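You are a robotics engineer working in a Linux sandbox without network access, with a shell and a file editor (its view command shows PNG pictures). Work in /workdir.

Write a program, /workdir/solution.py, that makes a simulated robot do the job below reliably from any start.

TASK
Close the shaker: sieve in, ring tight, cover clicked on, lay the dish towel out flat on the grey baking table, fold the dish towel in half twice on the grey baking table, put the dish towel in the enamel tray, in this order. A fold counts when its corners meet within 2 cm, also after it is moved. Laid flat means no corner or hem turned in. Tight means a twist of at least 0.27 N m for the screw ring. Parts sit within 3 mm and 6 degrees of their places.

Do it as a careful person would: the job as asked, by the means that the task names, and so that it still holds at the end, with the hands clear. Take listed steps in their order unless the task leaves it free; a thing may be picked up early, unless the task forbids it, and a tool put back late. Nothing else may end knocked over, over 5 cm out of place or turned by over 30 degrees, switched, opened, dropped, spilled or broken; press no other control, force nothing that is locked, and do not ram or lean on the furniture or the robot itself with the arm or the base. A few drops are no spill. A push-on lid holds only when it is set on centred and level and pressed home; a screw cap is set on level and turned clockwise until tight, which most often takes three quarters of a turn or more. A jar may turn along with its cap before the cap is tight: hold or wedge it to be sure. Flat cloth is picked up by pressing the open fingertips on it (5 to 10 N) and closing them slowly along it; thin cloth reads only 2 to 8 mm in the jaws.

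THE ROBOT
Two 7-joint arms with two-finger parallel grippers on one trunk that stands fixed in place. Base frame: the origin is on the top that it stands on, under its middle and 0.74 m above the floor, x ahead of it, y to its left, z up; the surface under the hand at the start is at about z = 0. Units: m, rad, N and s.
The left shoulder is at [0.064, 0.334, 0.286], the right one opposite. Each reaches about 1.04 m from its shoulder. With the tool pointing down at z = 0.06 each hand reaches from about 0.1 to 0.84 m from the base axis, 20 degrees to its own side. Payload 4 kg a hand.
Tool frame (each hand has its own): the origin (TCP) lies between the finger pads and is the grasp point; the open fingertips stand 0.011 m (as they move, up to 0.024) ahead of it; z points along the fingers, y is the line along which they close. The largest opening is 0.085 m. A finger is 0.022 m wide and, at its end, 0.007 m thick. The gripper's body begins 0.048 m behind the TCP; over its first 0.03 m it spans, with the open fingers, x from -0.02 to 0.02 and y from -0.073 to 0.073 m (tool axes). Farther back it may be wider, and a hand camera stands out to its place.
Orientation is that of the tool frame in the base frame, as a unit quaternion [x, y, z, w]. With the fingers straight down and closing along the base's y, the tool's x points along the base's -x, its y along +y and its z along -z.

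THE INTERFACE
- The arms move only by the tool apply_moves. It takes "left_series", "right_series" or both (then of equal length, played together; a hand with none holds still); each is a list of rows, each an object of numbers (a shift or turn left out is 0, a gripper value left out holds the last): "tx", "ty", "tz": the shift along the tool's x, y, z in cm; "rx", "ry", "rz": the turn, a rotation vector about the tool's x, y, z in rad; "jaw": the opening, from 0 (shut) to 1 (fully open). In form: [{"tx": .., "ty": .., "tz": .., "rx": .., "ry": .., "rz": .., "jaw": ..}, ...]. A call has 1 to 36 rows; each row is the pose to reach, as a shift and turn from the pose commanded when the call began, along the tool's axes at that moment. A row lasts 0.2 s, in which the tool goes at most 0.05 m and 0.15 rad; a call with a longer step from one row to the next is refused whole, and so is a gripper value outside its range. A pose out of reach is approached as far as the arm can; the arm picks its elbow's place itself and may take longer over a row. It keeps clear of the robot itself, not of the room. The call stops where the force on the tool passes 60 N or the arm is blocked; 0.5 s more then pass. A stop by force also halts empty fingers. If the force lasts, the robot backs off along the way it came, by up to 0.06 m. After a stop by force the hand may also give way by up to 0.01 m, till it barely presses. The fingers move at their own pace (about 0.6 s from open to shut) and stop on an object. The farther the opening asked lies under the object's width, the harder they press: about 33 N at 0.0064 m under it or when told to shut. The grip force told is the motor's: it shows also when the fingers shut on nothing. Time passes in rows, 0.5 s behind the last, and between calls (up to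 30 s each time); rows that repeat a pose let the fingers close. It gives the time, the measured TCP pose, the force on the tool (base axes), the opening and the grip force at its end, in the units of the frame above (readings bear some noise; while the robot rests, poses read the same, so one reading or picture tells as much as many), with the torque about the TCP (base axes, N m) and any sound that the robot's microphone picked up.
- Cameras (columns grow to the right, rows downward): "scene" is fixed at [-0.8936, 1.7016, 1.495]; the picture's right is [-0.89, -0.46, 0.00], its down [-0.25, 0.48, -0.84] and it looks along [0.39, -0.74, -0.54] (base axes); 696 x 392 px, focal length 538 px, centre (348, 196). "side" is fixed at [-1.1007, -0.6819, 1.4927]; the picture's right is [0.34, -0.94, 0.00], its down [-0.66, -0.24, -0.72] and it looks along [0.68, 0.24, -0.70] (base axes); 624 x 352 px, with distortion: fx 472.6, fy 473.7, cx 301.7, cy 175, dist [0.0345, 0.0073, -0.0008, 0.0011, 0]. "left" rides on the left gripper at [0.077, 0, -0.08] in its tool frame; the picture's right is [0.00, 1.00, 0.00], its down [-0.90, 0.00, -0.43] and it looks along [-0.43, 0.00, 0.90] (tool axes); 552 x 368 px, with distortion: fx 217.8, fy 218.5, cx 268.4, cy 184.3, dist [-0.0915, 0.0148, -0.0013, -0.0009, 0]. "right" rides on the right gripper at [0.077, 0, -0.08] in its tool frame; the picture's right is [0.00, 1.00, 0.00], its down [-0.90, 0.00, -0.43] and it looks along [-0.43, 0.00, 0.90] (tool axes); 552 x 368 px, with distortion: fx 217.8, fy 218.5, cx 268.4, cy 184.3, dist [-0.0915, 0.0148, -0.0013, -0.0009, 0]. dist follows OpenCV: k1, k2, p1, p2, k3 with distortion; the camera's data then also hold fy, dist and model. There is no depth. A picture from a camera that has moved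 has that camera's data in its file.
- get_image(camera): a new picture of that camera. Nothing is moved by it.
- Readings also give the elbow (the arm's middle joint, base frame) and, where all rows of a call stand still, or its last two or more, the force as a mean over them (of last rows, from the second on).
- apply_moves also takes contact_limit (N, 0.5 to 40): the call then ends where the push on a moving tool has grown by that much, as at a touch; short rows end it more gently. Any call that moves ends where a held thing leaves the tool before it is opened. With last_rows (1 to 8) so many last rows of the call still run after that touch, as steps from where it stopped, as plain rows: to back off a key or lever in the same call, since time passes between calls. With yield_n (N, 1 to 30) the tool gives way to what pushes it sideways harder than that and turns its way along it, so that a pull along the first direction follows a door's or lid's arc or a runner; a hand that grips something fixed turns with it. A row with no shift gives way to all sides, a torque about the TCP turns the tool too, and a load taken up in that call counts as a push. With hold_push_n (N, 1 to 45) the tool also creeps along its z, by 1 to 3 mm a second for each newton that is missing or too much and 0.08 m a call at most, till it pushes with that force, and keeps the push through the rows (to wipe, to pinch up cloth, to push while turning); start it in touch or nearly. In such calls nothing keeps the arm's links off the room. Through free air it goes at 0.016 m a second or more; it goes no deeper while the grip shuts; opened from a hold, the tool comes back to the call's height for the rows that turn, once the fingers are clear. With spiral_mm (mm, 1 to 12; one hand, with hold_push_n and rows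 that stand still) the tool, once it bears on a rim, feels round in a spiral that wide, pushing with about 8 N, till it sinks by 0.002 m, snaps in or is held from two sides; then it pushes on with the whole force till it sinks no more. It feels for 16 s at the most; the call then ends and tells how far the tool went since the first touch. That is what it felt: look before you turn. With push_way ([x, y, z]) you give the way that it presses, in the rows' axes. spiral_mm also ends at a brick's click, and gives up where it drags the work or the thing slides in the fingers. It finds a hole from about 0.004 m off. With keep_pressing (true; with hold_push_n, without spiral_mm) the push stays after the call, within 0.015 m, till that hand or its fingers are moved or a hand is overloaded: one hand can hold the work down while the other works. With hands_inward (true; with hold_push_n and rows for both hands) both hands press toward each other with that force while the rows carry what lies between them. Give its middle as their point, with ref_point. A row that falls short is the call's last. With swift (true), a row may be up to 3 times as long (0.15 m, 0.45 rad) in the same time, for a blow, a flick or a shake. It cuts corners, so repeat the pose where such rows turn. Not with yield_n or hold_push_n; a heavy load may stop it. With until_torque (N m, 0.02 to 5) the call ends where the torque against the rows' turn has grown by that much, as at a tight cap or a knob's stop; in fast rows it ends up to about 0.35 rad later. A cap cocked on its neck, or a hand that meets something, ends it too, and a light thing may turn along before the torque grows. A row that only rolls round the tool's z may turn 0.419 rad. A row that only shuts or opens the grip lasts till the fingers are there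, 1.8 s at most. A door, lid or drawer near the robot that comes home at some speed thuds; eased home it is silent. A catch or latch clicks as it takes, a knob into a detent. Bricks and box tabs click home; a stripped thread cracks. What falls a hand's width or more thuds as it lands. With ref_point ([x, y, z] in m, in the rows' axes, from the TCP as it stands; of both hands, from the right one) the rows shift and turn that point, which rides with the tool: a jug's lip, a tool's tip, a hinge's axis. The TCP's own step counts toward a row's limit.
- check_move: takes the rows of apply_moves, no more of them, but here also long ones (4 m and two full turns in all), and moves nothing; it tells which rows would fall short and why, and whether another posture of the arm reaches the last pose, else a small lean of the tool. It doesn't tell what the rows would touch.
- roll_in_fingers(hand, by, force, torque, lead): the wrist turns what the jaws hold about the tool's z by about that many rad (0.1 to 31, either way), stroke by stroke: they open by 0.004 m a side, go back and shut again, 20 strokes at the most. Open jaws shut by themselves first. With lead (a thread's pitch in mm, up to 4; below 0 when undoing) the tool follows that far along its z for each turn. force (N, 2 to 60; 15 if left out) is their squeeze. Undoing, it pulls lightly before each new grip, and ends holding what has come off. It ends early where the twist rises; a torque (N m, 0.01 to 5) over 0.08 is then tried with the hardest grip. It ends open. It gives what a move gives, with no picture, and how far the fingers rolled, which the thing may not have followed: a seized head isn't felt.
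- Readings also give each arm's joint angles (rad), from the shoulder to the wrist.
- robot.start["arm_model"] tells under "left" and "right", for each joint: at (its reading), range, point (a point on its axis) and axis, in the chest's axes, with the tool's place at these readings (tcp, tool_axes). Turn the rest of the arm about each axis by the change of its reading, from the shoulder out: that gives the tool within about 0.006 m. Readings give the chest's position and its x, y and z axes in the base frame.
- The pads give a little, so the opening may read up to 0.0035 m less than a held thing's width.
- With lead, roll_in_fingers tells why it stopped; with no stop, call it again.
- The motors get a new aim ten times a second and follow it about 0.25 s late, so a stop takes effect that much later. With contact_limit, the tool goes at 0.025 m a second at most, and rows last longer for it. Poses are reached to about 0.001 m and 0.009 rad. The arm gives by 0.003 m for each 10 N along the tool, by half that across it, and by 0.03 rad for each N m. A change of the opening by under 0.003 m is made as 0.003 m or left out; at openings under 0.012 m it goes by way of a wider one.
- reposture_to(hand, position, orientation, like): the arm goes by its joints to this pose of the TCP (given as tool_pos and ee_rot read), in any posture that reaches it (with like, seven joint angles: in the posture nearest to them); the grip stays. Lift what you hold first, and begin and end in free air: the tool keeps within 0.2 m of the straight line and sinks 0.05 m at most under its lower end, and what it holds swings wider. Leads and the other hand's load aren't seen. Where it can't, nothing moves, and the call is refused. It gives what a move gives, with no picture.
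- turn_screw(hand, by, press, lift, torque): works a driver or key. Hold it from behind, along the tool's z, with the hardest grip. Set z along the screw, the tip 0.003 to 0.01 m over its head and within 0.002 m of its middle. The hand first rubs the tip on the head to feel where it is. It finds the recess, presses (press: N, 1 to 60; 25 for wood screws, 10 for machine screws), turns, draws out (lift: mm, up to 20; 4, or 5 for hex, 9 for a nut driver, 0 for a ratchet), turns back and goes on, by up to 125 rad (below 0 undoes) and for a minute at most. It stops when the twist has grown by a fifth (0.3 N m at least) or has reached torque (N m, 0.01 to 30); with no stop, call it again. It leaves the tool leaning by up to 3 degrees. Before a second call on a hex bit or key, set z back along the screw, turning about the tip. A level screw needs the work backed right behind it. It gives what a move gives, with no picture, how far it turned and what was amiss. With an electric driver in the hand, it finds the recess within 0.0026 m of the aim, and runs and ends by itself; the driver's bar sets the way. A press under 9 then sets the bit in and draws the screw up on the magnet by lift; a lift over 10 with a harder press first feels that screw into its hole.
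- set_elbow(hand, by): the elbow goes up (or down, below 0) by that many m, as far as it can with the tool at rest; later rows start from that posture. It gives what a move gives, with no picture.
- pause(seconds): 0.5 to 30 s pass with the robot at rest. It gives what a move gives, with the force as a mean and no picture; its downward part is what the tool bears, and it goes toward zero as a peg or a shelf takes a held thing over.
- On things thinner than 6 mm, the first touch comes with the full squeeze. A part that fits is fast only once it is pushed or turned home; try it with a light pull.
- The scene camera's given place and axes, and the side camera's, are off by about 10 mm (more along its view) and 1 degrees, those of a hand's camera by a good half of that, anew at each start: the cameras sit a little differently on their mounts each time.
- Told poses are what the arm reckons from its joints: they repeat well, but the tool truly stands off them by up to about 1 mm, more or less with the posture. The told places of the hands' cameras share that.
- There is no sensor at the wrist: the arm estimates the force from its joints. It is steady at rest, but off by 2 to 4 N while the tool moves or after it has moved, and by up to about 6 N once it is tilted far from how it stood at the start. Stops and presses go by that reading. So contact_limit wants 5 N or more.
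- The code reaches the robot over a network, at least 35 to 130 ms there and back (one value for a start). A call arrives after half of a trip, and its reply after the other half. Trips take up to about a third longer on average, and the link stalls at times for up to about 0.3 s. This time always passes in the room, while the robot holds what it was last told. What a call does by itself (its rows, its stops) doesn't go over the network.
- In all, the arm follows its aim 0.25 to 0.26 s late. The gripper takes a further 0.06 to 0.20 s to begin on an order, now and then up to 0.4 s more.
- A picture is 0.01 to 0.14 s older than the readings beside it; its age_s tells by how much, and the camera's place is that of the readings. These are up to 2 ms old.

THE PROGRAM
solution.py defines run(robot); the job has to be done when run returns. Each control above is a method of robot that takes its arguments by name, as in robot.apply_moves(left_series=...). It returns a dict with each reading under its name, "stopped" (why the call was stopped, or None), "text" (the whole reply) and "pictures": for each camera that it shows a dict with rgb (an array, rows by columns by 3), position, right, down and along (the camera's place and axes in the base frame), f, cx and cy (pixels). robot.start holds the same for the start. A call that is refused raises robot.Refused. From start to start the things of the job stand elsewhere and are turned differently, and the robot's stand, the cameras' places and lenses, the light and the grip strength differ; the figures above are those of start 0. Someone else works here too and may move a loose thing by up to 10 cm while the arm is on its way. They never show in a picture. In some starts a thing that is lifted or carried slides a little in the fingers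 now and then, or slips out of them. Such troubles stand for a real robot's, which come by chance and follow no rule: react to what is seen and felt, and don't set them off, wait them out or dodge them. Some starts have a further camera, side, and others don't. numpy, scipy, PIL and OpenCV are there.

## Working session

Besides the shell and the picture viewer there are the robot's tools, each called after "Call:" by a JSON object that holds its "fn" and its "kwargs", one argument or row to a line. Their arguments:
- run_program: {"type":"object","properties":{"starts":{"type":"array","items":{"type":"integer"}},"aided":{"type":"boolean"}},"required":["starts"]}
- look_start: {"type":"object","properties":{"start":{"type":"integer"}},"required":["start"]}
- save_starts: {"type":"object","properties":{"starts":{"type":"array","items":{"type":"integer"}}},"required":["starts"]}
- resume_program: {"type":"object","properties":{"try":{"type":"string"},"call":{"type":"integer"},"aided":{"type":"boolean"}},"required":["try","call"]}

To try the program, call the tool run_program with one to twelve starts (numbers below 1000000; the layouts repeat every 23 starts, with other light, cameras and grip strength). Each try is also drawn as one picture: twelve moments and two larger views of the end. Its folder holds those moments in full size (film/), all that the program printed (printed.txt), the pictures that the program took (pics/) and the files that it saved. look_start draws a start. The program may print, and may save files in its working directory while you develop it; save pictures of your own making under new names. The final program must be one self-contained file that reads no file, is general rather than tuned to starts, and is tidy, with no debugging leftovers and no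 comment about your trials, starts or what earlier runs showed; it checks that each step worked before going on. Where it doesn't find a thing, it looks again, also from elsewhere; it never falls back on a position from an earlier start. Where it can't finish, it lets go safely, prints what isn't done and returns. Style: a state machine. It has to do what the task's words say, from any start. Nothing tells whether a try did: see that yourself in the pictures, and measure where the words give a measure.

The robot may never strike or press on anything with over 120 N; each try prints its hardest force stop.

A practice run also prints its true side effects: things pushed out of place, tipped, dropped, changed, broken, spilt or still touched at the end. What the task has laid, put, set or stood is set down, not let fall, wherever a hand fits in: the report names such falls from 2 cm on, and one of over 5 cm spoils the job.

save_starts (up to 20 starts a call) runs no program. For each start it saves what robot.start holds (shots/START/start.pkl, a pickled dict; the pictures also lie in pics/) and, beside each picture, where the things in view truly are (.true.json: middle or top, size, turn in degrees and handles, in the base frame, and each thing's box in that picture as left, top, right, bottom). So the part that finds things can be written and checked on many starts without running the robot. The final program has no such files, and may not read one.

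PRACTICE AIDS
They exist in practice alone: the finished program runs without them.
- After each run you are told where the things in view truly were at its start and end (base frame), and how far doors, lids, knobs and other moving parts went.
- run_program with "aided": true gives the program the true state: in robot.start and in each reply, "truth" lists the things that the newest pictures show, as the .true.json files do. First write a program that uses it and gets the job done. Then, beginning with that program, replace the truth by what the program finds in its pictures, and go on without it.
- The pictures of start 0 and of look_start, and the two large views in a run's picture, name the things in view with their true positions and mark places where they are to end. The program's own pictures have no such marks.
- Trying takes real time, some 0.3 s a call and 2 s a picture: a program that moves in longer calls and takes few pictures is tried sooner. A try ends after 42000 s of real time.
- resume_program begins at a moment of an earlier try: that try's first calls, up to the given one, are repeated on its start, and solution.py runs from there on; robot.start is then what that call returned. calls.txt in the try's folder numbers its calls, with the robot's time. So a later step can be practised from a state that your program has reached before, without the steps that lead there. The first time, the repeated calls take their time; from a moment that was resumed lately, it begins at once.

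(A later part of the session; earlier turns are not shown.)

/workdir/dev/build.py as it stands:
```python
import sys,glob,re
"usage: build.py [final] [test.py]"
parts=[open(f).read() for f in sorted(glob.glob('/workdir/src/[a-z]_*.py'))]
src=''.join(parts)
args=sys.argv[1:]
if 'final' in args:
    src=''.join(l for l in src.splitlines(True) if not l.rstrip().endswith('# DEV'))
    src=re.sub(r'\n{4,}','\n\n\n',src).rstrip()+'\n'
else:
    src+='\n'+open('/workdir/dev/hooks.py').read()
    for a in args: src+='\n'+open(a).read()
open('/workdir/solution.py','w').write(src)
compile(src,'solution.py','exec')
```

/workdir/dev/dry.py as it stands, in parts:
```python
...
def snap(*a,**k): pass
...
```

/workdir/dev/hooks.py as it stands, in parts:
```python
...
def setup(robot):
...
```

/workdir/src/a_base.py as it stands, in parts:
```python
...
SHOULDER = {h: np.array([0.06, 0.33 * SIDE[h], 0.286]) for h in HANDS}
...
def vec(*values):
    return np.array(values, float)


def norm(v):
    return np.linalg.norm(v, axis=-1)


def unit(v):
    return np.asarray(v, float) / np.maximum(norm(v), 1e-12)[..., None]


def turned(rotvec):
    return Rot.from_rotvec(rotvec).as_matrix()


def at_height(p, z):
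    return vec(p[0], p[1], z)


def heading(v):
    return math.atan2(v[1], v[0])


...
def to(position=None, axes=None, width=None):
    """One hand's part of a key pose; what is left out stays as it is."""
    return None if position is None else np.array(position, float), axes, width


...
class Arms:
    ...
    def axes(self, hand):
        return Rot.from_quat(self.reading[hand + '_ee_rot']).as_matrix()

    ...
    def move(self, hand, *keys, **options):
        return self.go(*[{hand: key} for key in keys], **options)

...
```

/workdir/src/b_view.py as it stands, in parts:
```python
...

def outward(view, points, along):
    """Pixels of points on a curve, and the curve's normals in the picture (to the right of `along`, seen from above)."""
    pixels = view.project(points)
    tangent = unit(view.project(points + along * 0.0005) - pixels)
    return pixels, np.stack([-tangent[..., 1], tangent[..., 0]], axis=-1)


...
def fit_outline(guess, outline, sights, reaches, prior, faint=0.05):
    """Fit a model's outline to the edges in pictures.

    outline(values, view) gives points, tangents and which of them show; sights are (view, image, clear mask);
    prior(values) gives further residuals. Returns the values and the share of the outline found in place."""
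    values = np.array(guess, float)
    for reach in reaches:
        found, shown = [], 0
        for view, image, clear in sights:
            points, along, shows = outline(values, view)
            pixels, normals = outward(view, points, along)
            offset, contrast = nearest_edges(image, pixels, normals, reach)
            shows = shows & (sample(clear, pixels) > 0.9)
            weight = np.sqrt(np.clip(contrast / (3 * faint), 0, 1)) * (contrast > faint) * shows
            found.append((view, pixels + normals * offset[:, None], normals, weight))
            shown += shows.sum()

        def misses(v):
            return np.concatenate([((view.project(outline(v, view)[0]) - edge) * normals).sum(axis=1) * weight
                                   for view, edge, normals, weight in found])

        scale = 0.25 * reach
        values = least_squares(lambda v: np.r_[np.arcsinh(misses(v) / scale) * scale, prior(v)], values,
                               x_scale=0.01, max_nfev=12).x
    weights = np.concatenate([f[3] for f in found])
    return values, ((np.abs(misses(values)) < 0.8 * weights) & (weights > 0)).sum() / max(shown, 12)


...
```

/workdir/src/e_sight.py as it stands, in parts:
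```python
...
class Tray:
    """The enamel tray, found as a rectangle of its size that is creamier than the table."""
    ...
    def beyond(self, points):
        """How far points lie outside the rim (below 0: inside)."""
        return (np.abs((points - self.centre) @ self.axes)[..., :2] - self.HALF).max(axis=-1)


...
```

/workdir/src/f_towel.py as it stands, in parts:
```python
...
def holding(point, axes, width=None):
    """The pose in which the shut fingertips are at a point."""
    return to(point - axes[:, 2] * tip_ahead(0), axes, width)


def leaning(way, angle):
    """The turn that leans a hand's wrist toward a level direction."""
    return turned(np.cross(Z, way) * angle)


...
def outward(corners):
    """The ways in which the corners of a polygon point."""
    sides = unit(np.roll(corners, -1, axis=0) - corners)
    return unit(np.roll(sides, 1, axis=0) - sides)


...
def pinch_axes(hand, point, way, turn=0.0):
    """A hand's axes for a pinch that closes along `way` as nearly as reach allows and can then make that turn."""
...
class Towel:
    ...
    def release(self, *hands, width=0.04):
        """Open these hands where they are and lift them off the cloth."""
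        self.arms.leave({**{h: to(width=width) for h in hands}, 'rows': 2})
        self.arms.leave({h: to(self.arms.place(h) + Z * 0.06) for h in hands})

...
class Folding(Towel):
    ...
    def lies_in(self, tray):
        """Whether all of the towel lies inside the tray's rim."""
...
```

```bash
cd /workdir && sed -i 's/def outward(view, points, along)/def edge_normals(view, points, along)/; s/= outward(view, points, along)/= edge_normals(view, points, along)/' src/b_view.py src/c_parts.py && grep -n "edge_normals\|outward" src/*.py | cut -c1-140; cd runs/064_start6 && python3 - <<'E'
import cv2,numpy as np
ims=[cv2.imread(f) for f in ('p077rtow.png','p080rtow.png','p083rtow.png','p086rtowed.png','p090r.png')]
sc=[cv2.imread(f) for f in ('p078stow.png','p081stow.png','p084stow.png')]
print(sc[0].shape)
m=np.vstack([np.hstack(ims[:2]),np.hstack(ims[2:4]),np.hstack([ims[4],np.zeros_like(ims[4])])])
cv2.imwrite('/workdir/v/m.png',cv2.resize(m,None,fx=1.25,fy=1.25))
E
```

```text
src/b_view.py:96:def edge_normals(view, points, along):
src/b_view.py:127:            pixels, normals = edge_normals(view, points, along)
src/c_parts.py:144:            pixels, normals = edge_normals(view, points, along)
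src/f_towel.py:36:def outward(corners):
src/f_towel.py:314:        """Wipe a corner outward, which opens it if it lies turned over on top, and press it down bit by bit."""
src/f_towel.py:404:        tip, out = corners[index], outward(corners)[index]
src/z_main.py:114:        tips = [Tip(corner - out * gap, out, PI / 2) for corner, out, gap in zip(self.corners, outward(self.corners), miss
src/z_main.py:126:        for corner, out, missing in zip(self.corners, outward(self.corners), self.outline.bluntness(self.corners)):
(392, 696, 3)
```

View /workdir/v/m.png

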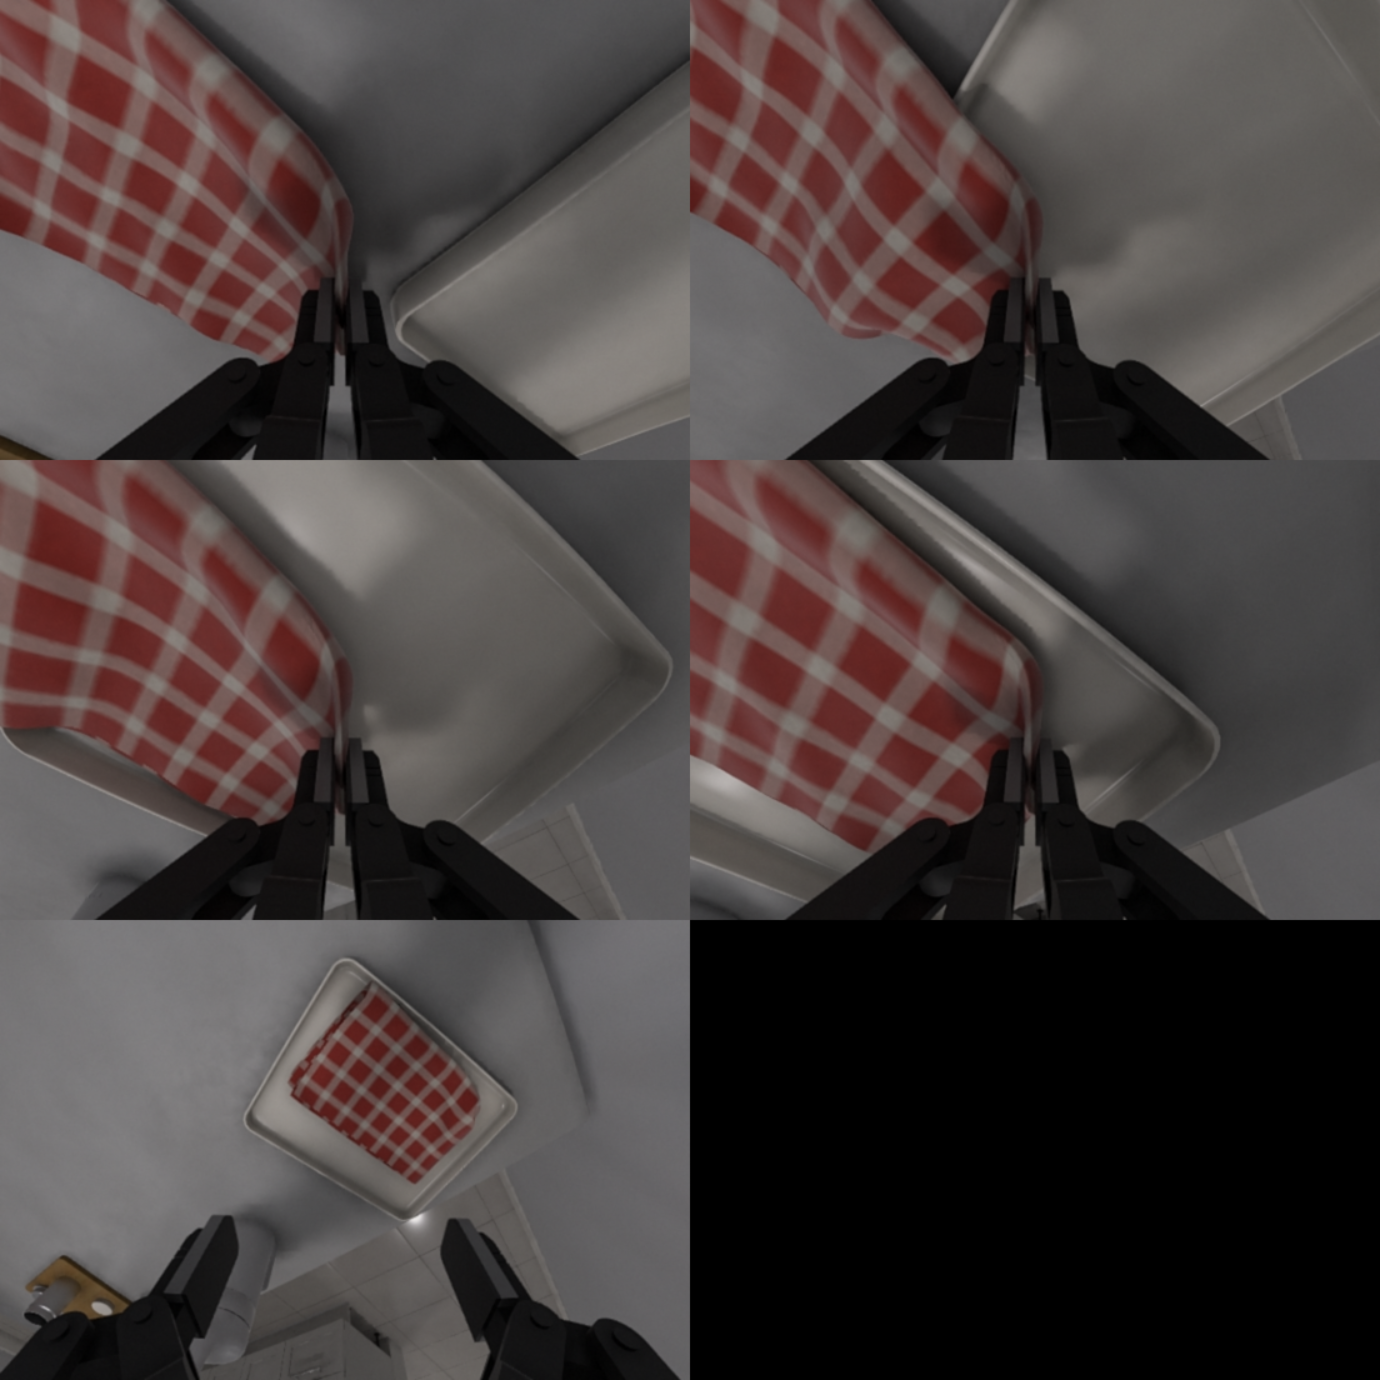

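```bash
cd /workdir && cat > dev/tow.py <<'E'
def tow(job,H,angle=42,stages=(5,7,8,9),twist=1.0,lean0=0.0,step=0.046):
    arms=job.arms; f=job.folding
    c=np.array([[322,-85,0],[562,-61,0],[550,105,0],[306,84,0]])/1000
    tray=Tray.__new__(Tray); tray.centre=vec(0.134,-0.656,0); tray.axes=turned(Z*math.radians(20))
    tip,out=c[0],outward(c)[0]; axes=pinch_axes('right',tip,out,0.3)
    diagonal=tray.axes@turned(Z*math.radians(angle))[:,0]
    first,last=tip+unit(c[2]-tip)*0.225,tray.centre-tray.axes@vec(0.095,0.062,0)+diagonal*0.2
    knots=np.array([first,(0.44,-0.33,0),last+diagonal*0.16,last])
    curve=CubicHermiteSpline((0,1),knots[::3],3*np.diff(knots,axis=0)[::2]); sh=np.linspace(0.12,1,10)
    keys=[holding(at_height(tip-out*0.01,0.021),axes,0)]
    P=curve(sh)+0.2*unit(curve(sh,1))
    for point,way in zip(P,unit(curve(sh,1))):
        aside=(point-SHOULDER['right'])*[1,1,0]
        lean=leaning(unit(aside),np.clip((0.29-norm(aside))/0.3,0,0.5))@leaning(way,lean0*np.interp(tray.beyond(point),(0.05,0.2),(1,0)))
        height=min(np.interp(tray.beyond(point),(0.03,0.16),(H,0.022)),0.04+0.7*norm(point-P[-1]))
        keys.append(holding(at_height(point,height),lean@turned(Z*(heading(way)-heading(out)))@axes))
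    keys.append(to(keys[-1][0]-Z*0.024))
    a=0
    for b in (*stages,len(keys)):
        arms.move('right',*keys[a:b],soft=3,step=step); snap(job.eyes,'tow',['right']); a=b
    f.release('right',width=0.03)
    f.lies_in(tray)
E
cat > dev/t.py <<'E'
def run(robot):
    job=setup(robot); tow(job,0.095)
E
python3 dev/build.py dev/tow.py dev/t.py
```

```text
(no output)
```

Call:
{"fn": "resume_program", "kwargs": {
  "try": "064_start6",
  "call": 326,
  "aided": true
}}

```text
start 6: the program ran to its end; ended at 543 s after 14 calls; force stops 0; side effects: none; picture: runs/065_start6/film.png
truly, at the start (base frame, m): sieve top middle [0.216, 0.207, 0.022], turned -63.0 degrees; screw ring middle [0.049, 0.214, 0.02], turned 28.0 degrees; dust cover middle [0.107, 0.112, 0.019], turned 44.0 degrees; dish towel middle [0.157, -0.206, 0.027], its own corners [[0.221, -0.309, 0.001], [0.12, -0.196, 0.001], [0.02, -0.173, 0.002], [0.231, -0.275, 0.044]], 15% lying open; grey baking table top [0.33, -0.23, 0.0], turned 90.0 degrees; towel tray top [0.133, -0.656, 0.004], turned -70.0 degrees; enamel tray middle [0.133, -0.656, 0.014], turned -70.0 degrees; shaker can middle [0.195, 0.125, 0.055], turned -90.0 degrees
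truly, at the end (base frame, m): sieve top middle [0.216, 0.207, 0.022], turned -63.0 degrees; screw ring middle [0.049, 0.214, 0.02], turned 28.0 degrees; dust cover middle [0.107, 0.112, 0.019], turned 44.0 degrees; dish towel middle [0.121, -0.663, 0.009], its own corners [[0.194, -0.54, 0.006], [0.186, -0.537, 0.006], [0.176, -0.53, 0.01], [0.175, -0.543, 0.029]], 26% lying open; grey baking table top [0.33, -0.23, 0.0], turned 90.0 degrees; towel tray top [0.133, -0.656, 0.004], turned -70.0 degrees; enamel tray middle [0.133, -0.656, 0.014], turned -70.0 degrees; shaker can middle [0.195, 0.125, 0.055], turned -90.0 degrees; small drying board middle [0.135, 0.16, 0.006], turned -90.0 degrees
truly, parts that move: pink mailer left lid wing turns from 90 (shut) to 0 (open) degrees: 0 at the start, 0 to 0 on the way, 0 at the end; pink mailer back wall turns from 90 (shut) to 0 (open) degrees: -0 at the start, -0 to -0 on the way, -0 at the end; pink mailer left inner wall turns from 90 (shut) to 0 (open) degrees: 0 at the start, 0 to 0 on the way, 0 at the end; pink mailer left outer wall turns from 90 (shut) to 0 (open) degrees: 0 at the start, 0 to 0 on the way, 0 at the end; pink mailer left front ear turns from 90 (shut) to 0 (open) degrees: -0 at the start, -0 to -0 on the way, -0 at the end; pink mailer front wall turns from 90 (shut) to 0 (open) degrees: 0 at the start, 0 to 0 on the way, 0 at the end
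```

```bash
cd /workdir; cut -c1-200 runs/065_start6/log.txt
```

```text
1 apply t=529.9(74) r [0.2652, -0.4704, 0.1176] F[0.7, 1.7, -1.1] w0.0037 g41
GAPS tow (386 -311 2) (380 -305 2) (377 -299 3) (373 -310 23) 01:8 32:23 03:24 12:6 02:15 13:22 0.21
3 apply t=531.9(29) r [0.1625, -0.5599, 0.1178] F[1.3, 0.8, -1.8] w0.0037 g42
GAPS tow (316 -406 2) (311 -399 1) (307 -392 3) (302 -402 23) 01:8 32:22 03:25 12:8 02:16 13:23 0.21
5 apply t=533.5(25) r [0.1212, -0.6004, 0.1196] F[0.7, -0.6, -1.8] w0.0037 g41
GAPS tow (281 -445 1) (274 -439 1) (270 -433 1) (267 -435 12) 01:9 32:11 03:20 12:7 02:16 13:13 0.21
7 apply t=535.0(22) r [0.0885, -0.6419, 0.1179] F[2.0, 1.0, -2.2] w0.0037 g42
GAPS tow (219 -501 5) (212 -500 18) (204 -501 32) (205 -517 38) 01:14 32:17 03:39 12:16 02:30 13:27 0.19
9 apply t=537.2(32) r [0.0665, -0.7478, 0.0403] F[1.5, 0.7, 1.9] w0.0037 g42
GAPS tow (193 -540 6) (185 -537 6) (175 -531 10) (174 -543 29) 01:8 32:22 03:29 12:12 02:20 13:26 0.25
11 apply t=538.8(19) r [0.0665, -0.7474, 0.0401] F[1.4, 0.9, 0.8] w0.0296 g0
12 apply t=540.0(12) r [0.0662, -0.7472, 0.1001] F[1.4, 0.2, -0.8] w0.0296 g0
13 apply t=542.9(8) r [0.2003, -0.6303, 0.3092] F[1.2, 1.2, -2.0] w0.0847 g0
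14 pic p014r
GAPS survey (194 -540 6) (186 -537 6) (176 -530 10) (175 -543 29) 01:8 32:23 03:29 12:12 02:20 13:26 0.26
TRAY [0.134, -0.656, 0.0] 20 0.7002
RECT [[48, -789], [265, -680], [186, -524], [-26, -657]] sides [243, 175, 250, 152] bulge 10 skew 6 blunt [14, 11, 13, 1]
INSIDE -0.0033 True
TRAY [0.134, -0.656, 0.0] 20 0.7002
```

```bash
cd /workdir; for r in 059 060 064; do echo == $r; grep "GAPS\|RECT\|STATE" runs/${r}_start6/log.txt | tail -28 | grep -v "GAPS tow " | cut -c1-150; done; grep -n "def fold" -A22 runs/060_start6/solution.py | diff - <(grep -n "def fold" -A22 runs/064_start6/solution.py) | head -5
```

```text
== 059
GAPS survey (300 -250 2) (317 239 1) (659 228 4) (638 -261 21) 01:489 32:489 03:338 12:342 02:597 13:594 1.0
RECT [[642, -264], [664, 229], [323, 234], [306, -250]] sides [493, 342, 484, 336] bulge 5 skew 7 blunt [2, 6, 0, 2]
GAPS survey (300 -250 2) (317 239 1) (659 228 4) (638 -261 21) 01:489 32:489 03:338 12:342 02:597 13:594 1.0
== 060
STATE inspect call 14 t 450.6
GAPS survey (302 -251 2) (317 239 1) (659 228 4) (640 -261 17) 01:490 32:489 03:338 12:342 02:597 13:595 1.0
RECT [[643, -261], [664, 229], [321, 234], [307, -251]] sides [490, 343, 486, 336] bulge 5 skew 7 blunt [0, 5, 0, 2]
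STATE inspect corners call 18 t 456.2
GAPS survey (302 -251 2) (317 239 1) (659 228 4) (640 -261 17) 01:490 32:489 03:338 12:342 02:597 13:595 1.0
GAPS survey (302 -251 2) (317 239 1) (659 228 4) (640 -261 17) 01:490 32:489 03:338 12:342 02:597 13:595 1.0
RECT [[645, -262], [659, 228], [319, 236], [303, -253]] sides [491, 340, 489, 342] bulge 8 skew 3 blunt [2, 2, 2, 6]
STATE first fold call 21 t 459.0
GAPS shut (301 -231 2) (321 218 1) (663 206 4) (641 -246 17) 01:449 32:452 03:340 12:342 02:567 13:563 0.93
GAPS apex (269 -182 30) (275 -173 26) (615 -176 21) (597 -215 27) 01:11 32:43 03:329 12:340 02:346 13:324 0.06
GAPS landed (271 -98 4) (273 -96 1) (616 -98 3) (611 -100 21) 01:4 32:18 03:340 12:343 02:345 13:338 0.5
STATE inspect half call 34 t 484.3
GAPS survey (271 -98 4) (273 -96 1) (616 -98 3) (611 -100 21) 01:4 32:18 03:340 12:343 02:345 13:338 0.51
RECT [[272, -100], [616, -102], [622, 142], [274, 143]] sides [344, 244, 348, 243] bulge 8 skew 5 blunt [8, 5, 1, 3]
STATE second fold call 38 t 488.5
GAPS shut (307 -99 3) (308 -97 1) (584 -101 2) (579 -100 21) 01:3 32:19 03:272 12:276 02:277 13:271 0.42
GAPS apex (537 192 38) (531 192 37) (530 193 34) (525 235 47) 01:6 32:44 03:45 12:3 02:8 13:44 0.07
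GAPS landed (553 91 2) (547 100 1) (547 105 5) (545 98 25) 01:10 32:21 03:25 12:6 02:15 13:24 0.24
STATE find tray call 51 t 512.8
STATE inspect quarter call 53 t 517.0
GAPS survey (550 92 3) (544 101 1) (544 106 5) (543 101 23) 01:11 32:18 03:23 12:6 02:15 13:22 0.26
RECT [[320, -82], [565, -58], [549, 103], [306, 83]] sides [245, 162, 244, 165] bulge 6 skew 0 blunt [5, 5, 5, 1]
STATE put away call 56 t 522.3
GAPS shut (530 80 2) (523 89 1) (522 94 5) (520 87 22) 01:11 32:18 03:23 12:6 02:16 13:21 0.24
GAPS towed (251 -594 9) (238 -588 5) (226 -582 11) (227 -587 26) 01:14 32:15 03:30 12:14 02:27 13:23 0.24
STATE inspect tray call 64 t 540.2
GAPS survey (255 -590 8) (242 -584 6) (231 -578 11) (232 -583 26) 01:14 32:15 03:30 12:13 02:27 13:22 0.26
RECT [[28, -776], [273, -738], [253, -574], [6, -627]] sides [248, 165, 253, 151] bulge 15 skew 14 blunt [2, 9, 19, 4]
== 064
RECT [[641, -262], [664, 228], [322, 235], [306, -250]] sides [491, 342, 485, 336] bulge 6 skew 7 blunt [0, 5, 1, 3]
GAPS survey (300 -250 2) (317 239 1) (659 228 4) (639 -262 17) 01:489 32:490 03:339 12:342 02:597 13:595 1.0
GAPS survey (300 -250 2) (317 239 1) (659 228 4) (639 -262 17) 01:489 32:490 03:339 12:342 02:597 13:595 1.0
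STATE first fold call 33 t 461.2
GAPS shut (302 -229 2) (321 218 1) (665 205 4) (642 -243 18) 01:447 32:448 03:340 12:344 02:565 13:562 0.92
GAPS apex (276 -199 29) (281 -171 26) (620 -160 23) (604 -199 23) 01:28 32:42 03:328 12:339 02:346 13:324 0.07
GAPS landed (278 -96 4) (280 -95 1) (623 -96 3) (616 -99 23) 01:3 32:21 03:338 12:343 02:345 13:336 0.51
STATE inspect half call 46 t 480.4
GAPS survey (278 -96 4) (280 -95 1) (623 -95 3) (615 -98 24) 01:3 32:22 03:337 12:343 02:345 13:335 0.52
RECT [[277, -99], [622, -101], [628, 142], [281, 145]] sides [345, 243, 347, 244] bulge 8 skew 5 blunt [9, 6, 0, 3]
STATE second fold call 50 t 484.6
GAPS shut (312 -96 4) (315 -95 1) (575 -106 1) (572 -101 26) 01:4 32:25 03:260 12:260 02:263 13:258 0.4
GAPS apex (536 199 36) (532 206 36) (533 208 34) (525 238 52) 01:8 32:35 03:43 12:2 02:9 13:36 0.06
GAPS landed (550 92 2) (546 99 2) (546 106 4) (543 98 27) 01:8 32:24 03:26 12:7 02:14 13:25 0.24
STATE find tray call 63 t 508.5
STATE inspect quarter call 65 t 512.6
GAPS survey (549 93 2) (545 100 2) (544 107 4) (543 100 24) 01:8 32:21 03:23 12:7 02:15 13:22 0.26
RECT [[322, -85], [562, -61], [550, 105], [306, 84]] sides [241, 166, 245, 169] bulge 5 skew 3 blunt [7, 5, 5, 1]
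STATE put away call 68 t 518.0
GAPS shut (534 84 2) (530 91 2) (529 98 4) (521 87 26) 01:8 32:25 03:27 12:7 02:15 13:25 0.24
GAPS towed (244 -580 7) (241 -573 7) (225 -566 10) (225 -576 25) 01:7 32:18 03:26 12:17 02:23 13:24 0.25
STATE inspect tray call 88 t 540.5
GAPS survey (245 -580 7) (241 -573 7) (225 -566 10) (225 -576 25) 01:8 32:18 03:27 12:17 02:24 13:24 0.26
RECT [[43, -787], [278, -735], [240, -563], [0, -637]] sides [241, 176, 252, 156] bulge 7 skew 4 blunt [18, 8, 14, 0]
1,23c1,23
< 1567:    def fold(self, depth, end, turn, way, lean):
< 1568-        """Lift the gripped line, turn it, and lay the towel down along `way` so that the line comes to `end`."""
< 1569-        arms, run = self.arms, depth + 0.085
< 1570-        held = {h: (arms.place(h) + arms.axes(h)[:, 2] * tip_ahead(0), arms.axes(h)) for h in HANDS}
```

View /workdir/runs/065_start6/p014r.png

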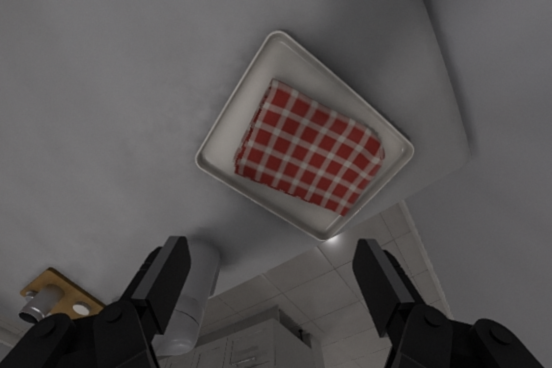

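```bash
cd /workdir && cat > dev/t.py <<'E'
def run(robot):
    job=setup(robot); tow(job,0.135,38,(),lean0=0.3)
E
sed -i 's/0.04+0.7\*norm(point-P\[-1\])/0.04+0.8*norm(point-P[-1])/; s/vec(0.095,0.062,0)/vec(0.088,0.06,0)/' dev/tow.py
python3 dev/build.py dev/tow.py dev/t.py
```

```text
(no output)
```

Call:
{"fn": "resume_program", "kwargs": {
  "try": "064_start6",
  "call": 326,
  "aided": true
}}

```text
start 6: the program ran to its end; ended at 539 s after 6 calls; force stops 0; side effects: none; picture: runs/066_start6/film.png
truly, at the start (base frame, m): sieve top middle [0.216, 0.207, 0.022], turned -63.0 degrees; screw ring middle [0.049, 0.214, 0.02], turned 28.0 degrees; dust cover middle [0.107, 0.112, 0.019], turned 44.0 degrees; dish towel middle [0.157, -0.206, 0.027], its own corners [[0.221, -0.309, 0.001], [0.12, -0.196, 0.001], [0.02, -0.173, 0.002], [0.231, -0.275, 0.044]], 15% lying open; grey baking table top [0.33, -0.23, 0.0], turned 90.0 degrees; towel tray top [0.133, -0.656, 0.004], turned -70.0 degrees; enamel tray middle [0.133, -0.656, 0.014], turned -70.0 degrees; shaker can middle [0.195, 0.125, 0.055], turned -90.0 degrees
truly, at the end (base frame, m): sieve top middle [0.216, 0.207, 0.022], turned -63.0 degrees; screw ring middle [0.049, 0.214, 0.02], turned 28.0 degrees; dust cover middle [0.107, 0.112, 0.019], turned 44.0 degrees; dish towel middle [0.139, -0.665, 0.009], its own corners [[0.232, -0.556, 0.006], [0.224, -0.55, 0.006], [0.214, -0.541, 0.009], [0.208, -0.554, 0.028]], 26% lying open; grey baking table top [0.33, -0.23, 0.0], turned 90.0 degrees; towel tray top [0.133, -0.656, 0.004], turned -70.0 degrees; enamel tray middle [0.133, -0.656, 0.014], turned -70.0 degrees; shaker can middle [0.195,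 0.125, 0.055], turned -90.0 degrees; small drying board middle [0.135, 0.16, 0.006], turned -90.0 degrees
truly, parts that move: pink mailer left outer wall turns from 90 (shut) to 0 (open) degrees: 0 at the start, 0 to 0 on the way, 0 at the end; pink mailer left inner wall turns from 90 (shut) to 0 (open) degrees: 0 at the start, 0 to 0 on the way, 0 at the end; pink mailer left front ear turns from 90 (shut) to 0 (open) degrees: -0 at the start, -0 to -0 on the way, -0 at the end; pink mailer back wall turns from 90 (shut) to 0 (open) degrees: -0 at the start, -0 to -0 on the way, -0 at the end; pink mailer left lid wing turns from 90 (shut) to 0 (open) degrees: 0 at the start, 0 to 0 on the way, 0 at the end; pink mailer front wall turns from 90 (shut) to 0 (open) degrees: 0 at the start, 0 to 0 on the way, 0 at the end
```

```bash
cd /workdir; cut -c1-200 runs/066_start6/log.txt
```

```text
1 apply t=532.8(122) r [0.0672, -0.75, 0.0407] F[2.3, 1.4, -0.7] w0.0037 g41
GAPS tow (231 -556 6) (223 -550 6) (214 -542 9) (207 -554 27) 01:10 32:22 03:31 12:12 02:22 13:26 0.25
3 apply t=534.4(19) r [0.0675, -0.7498, 0.0407] F[2.2, 1.4, -1.3] w0.0296 g0
4 apply t=535.5(12) r [0.067, -0.7503, 0.1005] F[1.8, 0.4, 0.9] w0.0296 g0
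5 apply t=538.5(9) r [0.1998, -0.6302, 0.3098] F[0.7, 1.1, -0.3] w0.0847 g0
6 pic p006r
GAPS survey (232 -556 6) (224 -550 6) (214 -541 9) (208 -554 28) 01:10 32:23 03:32 12:13 02:23 13:27 0.26
TRAY [0.134, -0.656, 0.0] 20 0.7161
RECT [[51, -780], [278, -704], [226, -539], [-6, -635]] sides [239, 173, 252, 156] bulge 8 skew 5 blunt [15, 10, 12, 1]
INSIDE -0.0271 True
TRAY [0.134, -0.656, 0.0] 20 0.7161
```

```bash
cd /workdir; for r in 057_start3 057_start6 058_start6 061_start6 062_start6 063_start6; do echo == $r; grep "GAPS survey\|GAPS shut\|GAPS wiped\|STATE\|^spread\|FAILED\|RAISED" runs/$r/log.txt | awk '{k=$0; if(k!=p) print; p=k}' | sed 's/ 01:.* \([0-9.]*\)$/ \1/' | cut -c1-110; done
```

```text
== 057_start3
STATE turn to towel call 0 t 0.0
STATE untangle call 3 t 17.3
GAPS survey (227 -292 1) (125 -169 1) (30 -140 3) (232 -243 26) 0.15
GAPS shut (243 -283 2) (128 -168 1) (37 -149 4) (248 -230 15) 0.14
GAPS survey (484 -468 1) (526 -68 1) (379 42 1) (499 -257 1) 0.33
GAPS shut (484 -468 1) (526 -68 1) (389 34 2) (499 -257 1) 0.34
GAPS survey (465 -180 1) (446 63 15) (467 387 23) (402 -69 6) 0.38
GAPS shut (468 -162 0) (446 62 12) (467 387 24) (402 -68 4) 0.38
GAPS shut (466 -148 1) (445 57 5) (467 386 23) (408 -81 3) 0.39
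STATE inspect call 46 t 88.6
GAPS survey (605 -304 1) (599 -58 4) (630 267 1) (585 -201 3) 0.35
STATE spread call 50 t 91.8
spread 1.0 {'left': -0.7834281019090819, 'right': -0.51018995772281}
GAPS shut (609 -303 1) (608 -58 4) (631 254 2) (609 -208 6) 0.35
FAILED spread stopped in row 9 (left hand): the held thing left the tool; the commanded pose is now the measur
STATE inspect call 63 t 114.0
GAPS survey (484 -334 11) (544 -101 4) (564 166 1) (456 -304 1) 0.29
STATE spread call 66 t 119.0
spread -1.0 {'left': 0.31326830685479345, 'right': 0.6681506772852059}
GAPS shut (483 -336 9) (540 -100 4) (575 157 13) (455 -304 1) 0.29
STATE inspect call 79 t 138.4
GAPS survey (571 -291 12) (626 195 1) (294 240 12) (298 -215 1) 0.96
STATE spread call 82 t 141.2
spread 1.0 {'left': 0.12329474922273453, 'right': 0.246567230943727}
GAPS shut (563 -274 14) (618 181 1) (306 240 9) (293 -214 1) 0.96
STATE inspect call 96 t 163.5
GAPS survey (691 -236 9) (684 245 8) (351 258 7) (371 -210 1) 0.99
STATE smooth call 100 t 170.2
FAILED smooth a pose was out of reach
STATE inspect call 105 t 180.5
GAPS survey (691 -236 9) (684 245 8) (351 258 7) (371 -210 1) 0.99
STATE smooth call 109 t 187.0
FAILED smooth a pose was out of reach
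FAILED letting go a pose was out of reach
STATE inspect call 115 t 197.1
GAPS survey (691 -236 9) (684 245 8) (351 258 7) (371 -210 1) 0.99
STATE smooth call 119 t 202.8
FAILED smooth a pose was out of reach
STATE inspect call 124 t 213.3
GAPS survey (691 -236 9) (684 245 8) (351 258 7) (371 -210 1) 0.99
STATE smooth call 128 t 219.8
FAILED smooth a pose was out of reach
FAILED letting go a pose was out of reach
STATE inspect call 134 t 230.7
GAPS survey (691 -236 9) (684 245 8) (351 258 7) (371 -210 1) 0.99
STATE smooth call 138 t 236.4
FAILED smooth a pose was out of reach
FAILED letting go a pose was out of reach
STATE inspect call 144 t 246.6
GAPS survey (691 -236 9) (684 245 8) (351 258 7) (371 -210 1) 0.99
STATE smooth call 148 t 253.8
FAILED smooth a pose was out of reach
FAILED letting go a pose was out of reach
STATE inspect call 154 t 263.6
GAPS survey (691 -236 9) (684 245 8) (351 258 7) (371 -210 1) 0.99
STATE smooth call 158 t 269.7
FAILED smooth a pose was out of reach
FAILED letting go a pose was out of reach
STATE inspect call 164 t 279.8
GAPS survey (691 -236 9) (684 245 8) (351 258 7) (371 -210 1) 0.99
STATE smooth call 168 t 285.7
FAILED smooth a pose was out of reach
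FAILED letting go a pose was out of reach
STATE inspect call 174 t 295.8
GAPS survey (691 -236 9) (684 245 8) (351 258 7) (371 -210 1) 0.99
STATE smooth call 178 t 301.9
== 057_start6
STATE turn to towel call 0 t 0.0
STATE untangle call 3 t 16.9
GAPS survey (221 -309 1) (120 -196 1) (20 -173 2) (231 -275 44) 0.15
GAPS shut (226 -296 1) (120 -196 1) (22 -174 5) (227 -286 2) 0.15
FAILED untangle the right hand does not hold the towel
STATE inspect call 17 t 42.4
FAILED inspect the towel is not in view
STATE untangle call 21 t 46.8
GAPS survey (217 -310 6) (120 -196 1) (22 -174 4) (227 -286 3) 0.15
GAPS shut (237 -323 9) (120 -196 1) (22 -174 4) (228 -288 5) 0.15
GAPS survey (469 -366 29) (526 -113 1) (483 42 1) (472 -274 1) 0.31
GAPS shut (469 -366 29) (524 -118 1) (466 55 6) (472 -273 1) 0.3
GAPS survey (453 -136 9) (559 179 1) (411 369 1) (483 -38 7) 0.36
GAPS shut (443 -120 1) (559 179 1) (411 369 1) (481 -44 5) 0.35
STATE inspect call 58 t 117.8
GAPS survey (624 -352 1) (537 49 1) (607 179 5) (445 -120 3) 0.53
STATE untangle call 62 t 121.2
GAPS shut (628 -347 0) (537 49 1) (607 179 5) (442 -131 3) 0.55
FAILED untangle the right hand would come too near the furniture
STATE inspect call 73 t 139.2
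GAPS survey (629 -361 10) (537 49 1) (607 179 5) (442 -131 3) 0.56
STATE untangle call 77 t 143.8
GAPS shut (629 -361 10) (536 49 1) (620 168 2) (442 -131 3) 0.56
GAPS shut (633 -359 9) (536 57 1) (635 170 38) (442 -132 3) 0.58
GAPS survey (448 -100 4) (450 120 4) (471 414 49) (414 10 7) 0.38
GAPS shut (463 -89 5) (449 120 4) (471 413 50) (414 10 7) 0.37
GAPS survey (470 -386 28) (403 53 1) (491 170 16) (509 -197 1) 0.41
GAPS shut (471 -386 28) (397 53 1) (500 157 35) (509 -195 1) 0.41
STATE inspect call 119 t 218.1
GAPS survey (665 -283 19) (519 172 1) (644 303 25) (455 -96 2) 0.46
STATE spread call 123 t 221.4
spread 1.0 {'left': 0.511138391371504, 'right': 0.011842652697209743}
GAPS shut (666 -272 19) (544 168 1) (649 302 16) (478 -96 1) 0.44
STATE inspect call 138 t 249.6
GAPS survey (672 -239 23) (564 195 6) (502 306 4) (458 -140 2) 0.71
STATE spread call 142 t 255.7
spread -1.0 {'left': 0.15501066693536725, 'right': 0.060087977749818666}
GAPS shut (669 -229 22) (548 210 3) (509 293 9) (453 -143 0) 0.72
STATE inspect call 155 t 276.7
GAPS survey (616 -274 1) (636 210 1) (297 237 7) (327 -226 1) 0.97
STATE spread call 158 t 279.3
spread 1.0 {'left': 0.08583422931865403, 'right': 0.09784013437126582}
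GAPS shut (611 -267 1) (631 206 1) (301 230 7) (334 -222 1) 0.97
FAILED spread the fingers did not get the right layers
STATE inspect call 167 t 293.1
GAPS survey (617 -275 1) (638 212 1) (301 231 7) (334 -222 1) 0.97
STATE spread call 171 t 298.9
spread 1.0 {'left': 0.023549173218514685, 'right': 0.12960075321587938}
GAPS shut (609 -261 1) (632 199 7) (311 225 6) (345 -227 1) 0.97
STATE inspect call 185 t 324.7
== 058_start6
STATE inspect call 0 t 324.7
GAPS survey (685 -251 1) (670 236 8) (330 225 2) (389 -228 1) 0.98
STATE smooth call 6 t 353.6
GAPS wiped (690 -253 1) (670 236 8) (330 225 2) (389 -228 1) 0.98
GAPS wiped (661 -292 1) (649 199 8) (309 192 2) (372 -260 1) 0.99
STATE inspect call 26 t 378.1
GAPS survey (661 -292 1) (649 199 8) (309 192 2) (372 -260 1) 0.99
STATE spread call 29 t 380.9
spread -1.0 True {'left': -1.5114917885081642, 'right': 1.7565715909513528}
GAPS shut (655 -278 1) (641 187 7) (327 186 3) (381 -260 1) 0.96
STATE inspect call 44 t 406.4
GAPS survey (298 -247 1) (315 240 1) (658 227 4) (607 -237 30) 0.99
STATE smooth call 47 t 409.3
GAPS wiped (298 -249 1) (317 238 1) (659 225 4) (636 -265 20) 1.0
GAPS wiped (298 -250 1) (317 238 1) (659 225 4) (637 -266 19) 1.0
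STATE inspect call 66 t 431.8
GAPS survey (298 -250 1) (317 238 1) (659 225 4) (637 -266 19) 1.0
STATE first fold call 69 t 434.5
GAPS shut (301 -230 1) (323 217 1) (666 198 4) (639 -248 18) 0.92
STATE inspect half call 81 t 454.1
GAPS survey (275 38 3) (276 40 1) (619 40 2) (613 32 23) 0.51
STATE second fold call 85 t 459.1
GAPS shut (313 38 3) (313 41 1) (586 43 1) (581 39 23) 0.4
STATE find tray call 97 t 484.5
STATE inspect quarter call 99 t 489.3
GAPS survey (543 92 4) (536 103 2) (515 102 6) (517 96 25) 0.27
FAILED inspect quarter the corners do not meet
STATE inspect call 103 t 496.1
== 061_start6
STATE inspect call 0 t 433.9
GAPS survey (300 -250 2) (317 239 1) (659 228 4) (638 -261 21) 1.0
STATE inspect corners call 3 t 434.8
GAPS survey (300 -250 2) (317 239 1) (659 228 4) (638 -261 21) 1.0
RAISED [25, 4, 0, 3]
STATE spread call 6 t 437.7
spread -1.0 {'left': -1.5398234958073185, 'right': 1.6135784901602896}
GAPS shut (314 -255 2) (329 234 1) (651 217 3) (636 -252 22) 0.99
FAILED spread stopped in row 18 (left hand): the held thing left the tool; the commanded pose is now the measu
STATE inspect call 20 t 460.7
GAPS survey (493 -272 5) (371 6 1) (433 41 2) (453 -313 1) 0.35
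STATE untangle call 24 t 466.6
== 062_start6
STATE inspect call 0 t 433.9
GAPS survey (300 -250 2) (317 239 1) (659 228 4) (638 -261 21) 1.0
STATE inspect corners call 3 t 434.8
GAPS survey (300 -250 2) (317 239 1) (659 228 4) (638 -261 21) 1.0
RAISED [26, 4, 1, 3]
STATE spread call 6 t 437.6
spread -1.0 {'left': -1.539596519344413, 'right': 1.6136799499251957}
GAPS shut (314 -253 2) (331 236 1) (652 216 3) (636 -253 21) 0.98
FAILED spread stopped in row 19 (left hand): the held thing left the tool; the commanded pose is now the measu
STATE inspect call 20 t 461.5
GAPS survey (667 -218 2) (376 -66 1) (412 -18 1) (436 -269 1) 0.34
STATE untangle call 24 t 467.6
== 063_start6
STATE inspect call 0 t 433.9
GAPS survey (300 -250 2) (317 239 1) (659 228 4) (638 -261 21) 1.0
STATE inspect corners call 3 t 434.8
GAPS survey (300 -250 2) (317 239 1) (659 228 4) (638 -261 21) 1.0
RAISED [26, 5, 1, 1]
STATE spread call 6 t 437.6
spread -1.0 {'left': -1.5398234958073185, 'right': 1.6135784901602896}
GAPS shut (322 -253 2) (338 235 1) (640 219 16) (629 -247 33) 0.97
STATE inspect call 21 t 465.0
GAPS survey (637 -247 4) (633 245 1) (297 243 14) (296 -249 1) 1.0
STATE inspect corners call 26 t 477.0
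GAPS survey (637 -247 4) (633 245 1) (297 243 14) (296 -249 1) 1.0
RAISED [1, 2, 15, 4]
STATE spread call 29 t 479.8
spread 1.0 {'left': 1.5707963386703643, 'right': -1.5642243557684532}
GAPS shut (614 -248 3) (612 243 1) (310 224 14) (309 -227 1) 0.96
STATE inspect call 43 t 506.1
GAPS survey (358 -250 2) (356 242 1) (691 246 1) (671 -220 19) 0.99
STATE spread call 47 t 509.5
spread 1.0 {'left': 1.5121003797137238, 'right': -1.747934773691271}
GAPS shut (373 -229 3) (374 221 5) (675 248 1) (654 -218 19) 0.95
STATE inspect call 61 t 536.9
GAPS survey (684 -243 17) (686 227 16) (361 247 9) (380 -210 1) 0.98
STATE spread call 65 t 540.4
spread -1.0 {'left': -1.6397866516486719, 'right': 1.470216316170598}
GAPS shut (687 -215 5) (687 210 15) (380 237 9) (405 -221 1) 0.97
STATE inspect call 80 t 568.9
GAPS survey (282 -226 7) (301 235 1) (620 247 1) (594 -224 24) 0.93
STATE spread call 83 t 571.6
spread -1.0 {'left': -1.5321189621448892, 'right': 2.02554340179595}
GAPS shut (292 -224 7) (324 242 1) (601 232 8) (596 -217 31) 0.92
STATE inspect call 98 t 602.2
GAPS survey (597 -241 1) (586 237 16) (270 248 12) (276 -223 1) 0.96
STATE spread call 102 t 610.4
spread -1.0 {'left': -1.6300588369967228, 'right': 1.6226053421918802}
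GAPS shut (580 -219 5) (577 217 17) (289 242 15) (303 -228 1) 0.93
STATE inspect call 116 t 637.7
GAPS survey (282 -228 16) (294 235 1) (612 253 1) (597 -233 15) 0.97
STATE spread call 119 t 640.5
spread -1.0 {'left': -1.5680362002711097, 'right': 1.7082643012231422}
GAPS shut (300 -229 19) (319 234 1) (600 228 6) (584 -214 27) 0.94
STATE inspect call 133 t 668.2
```

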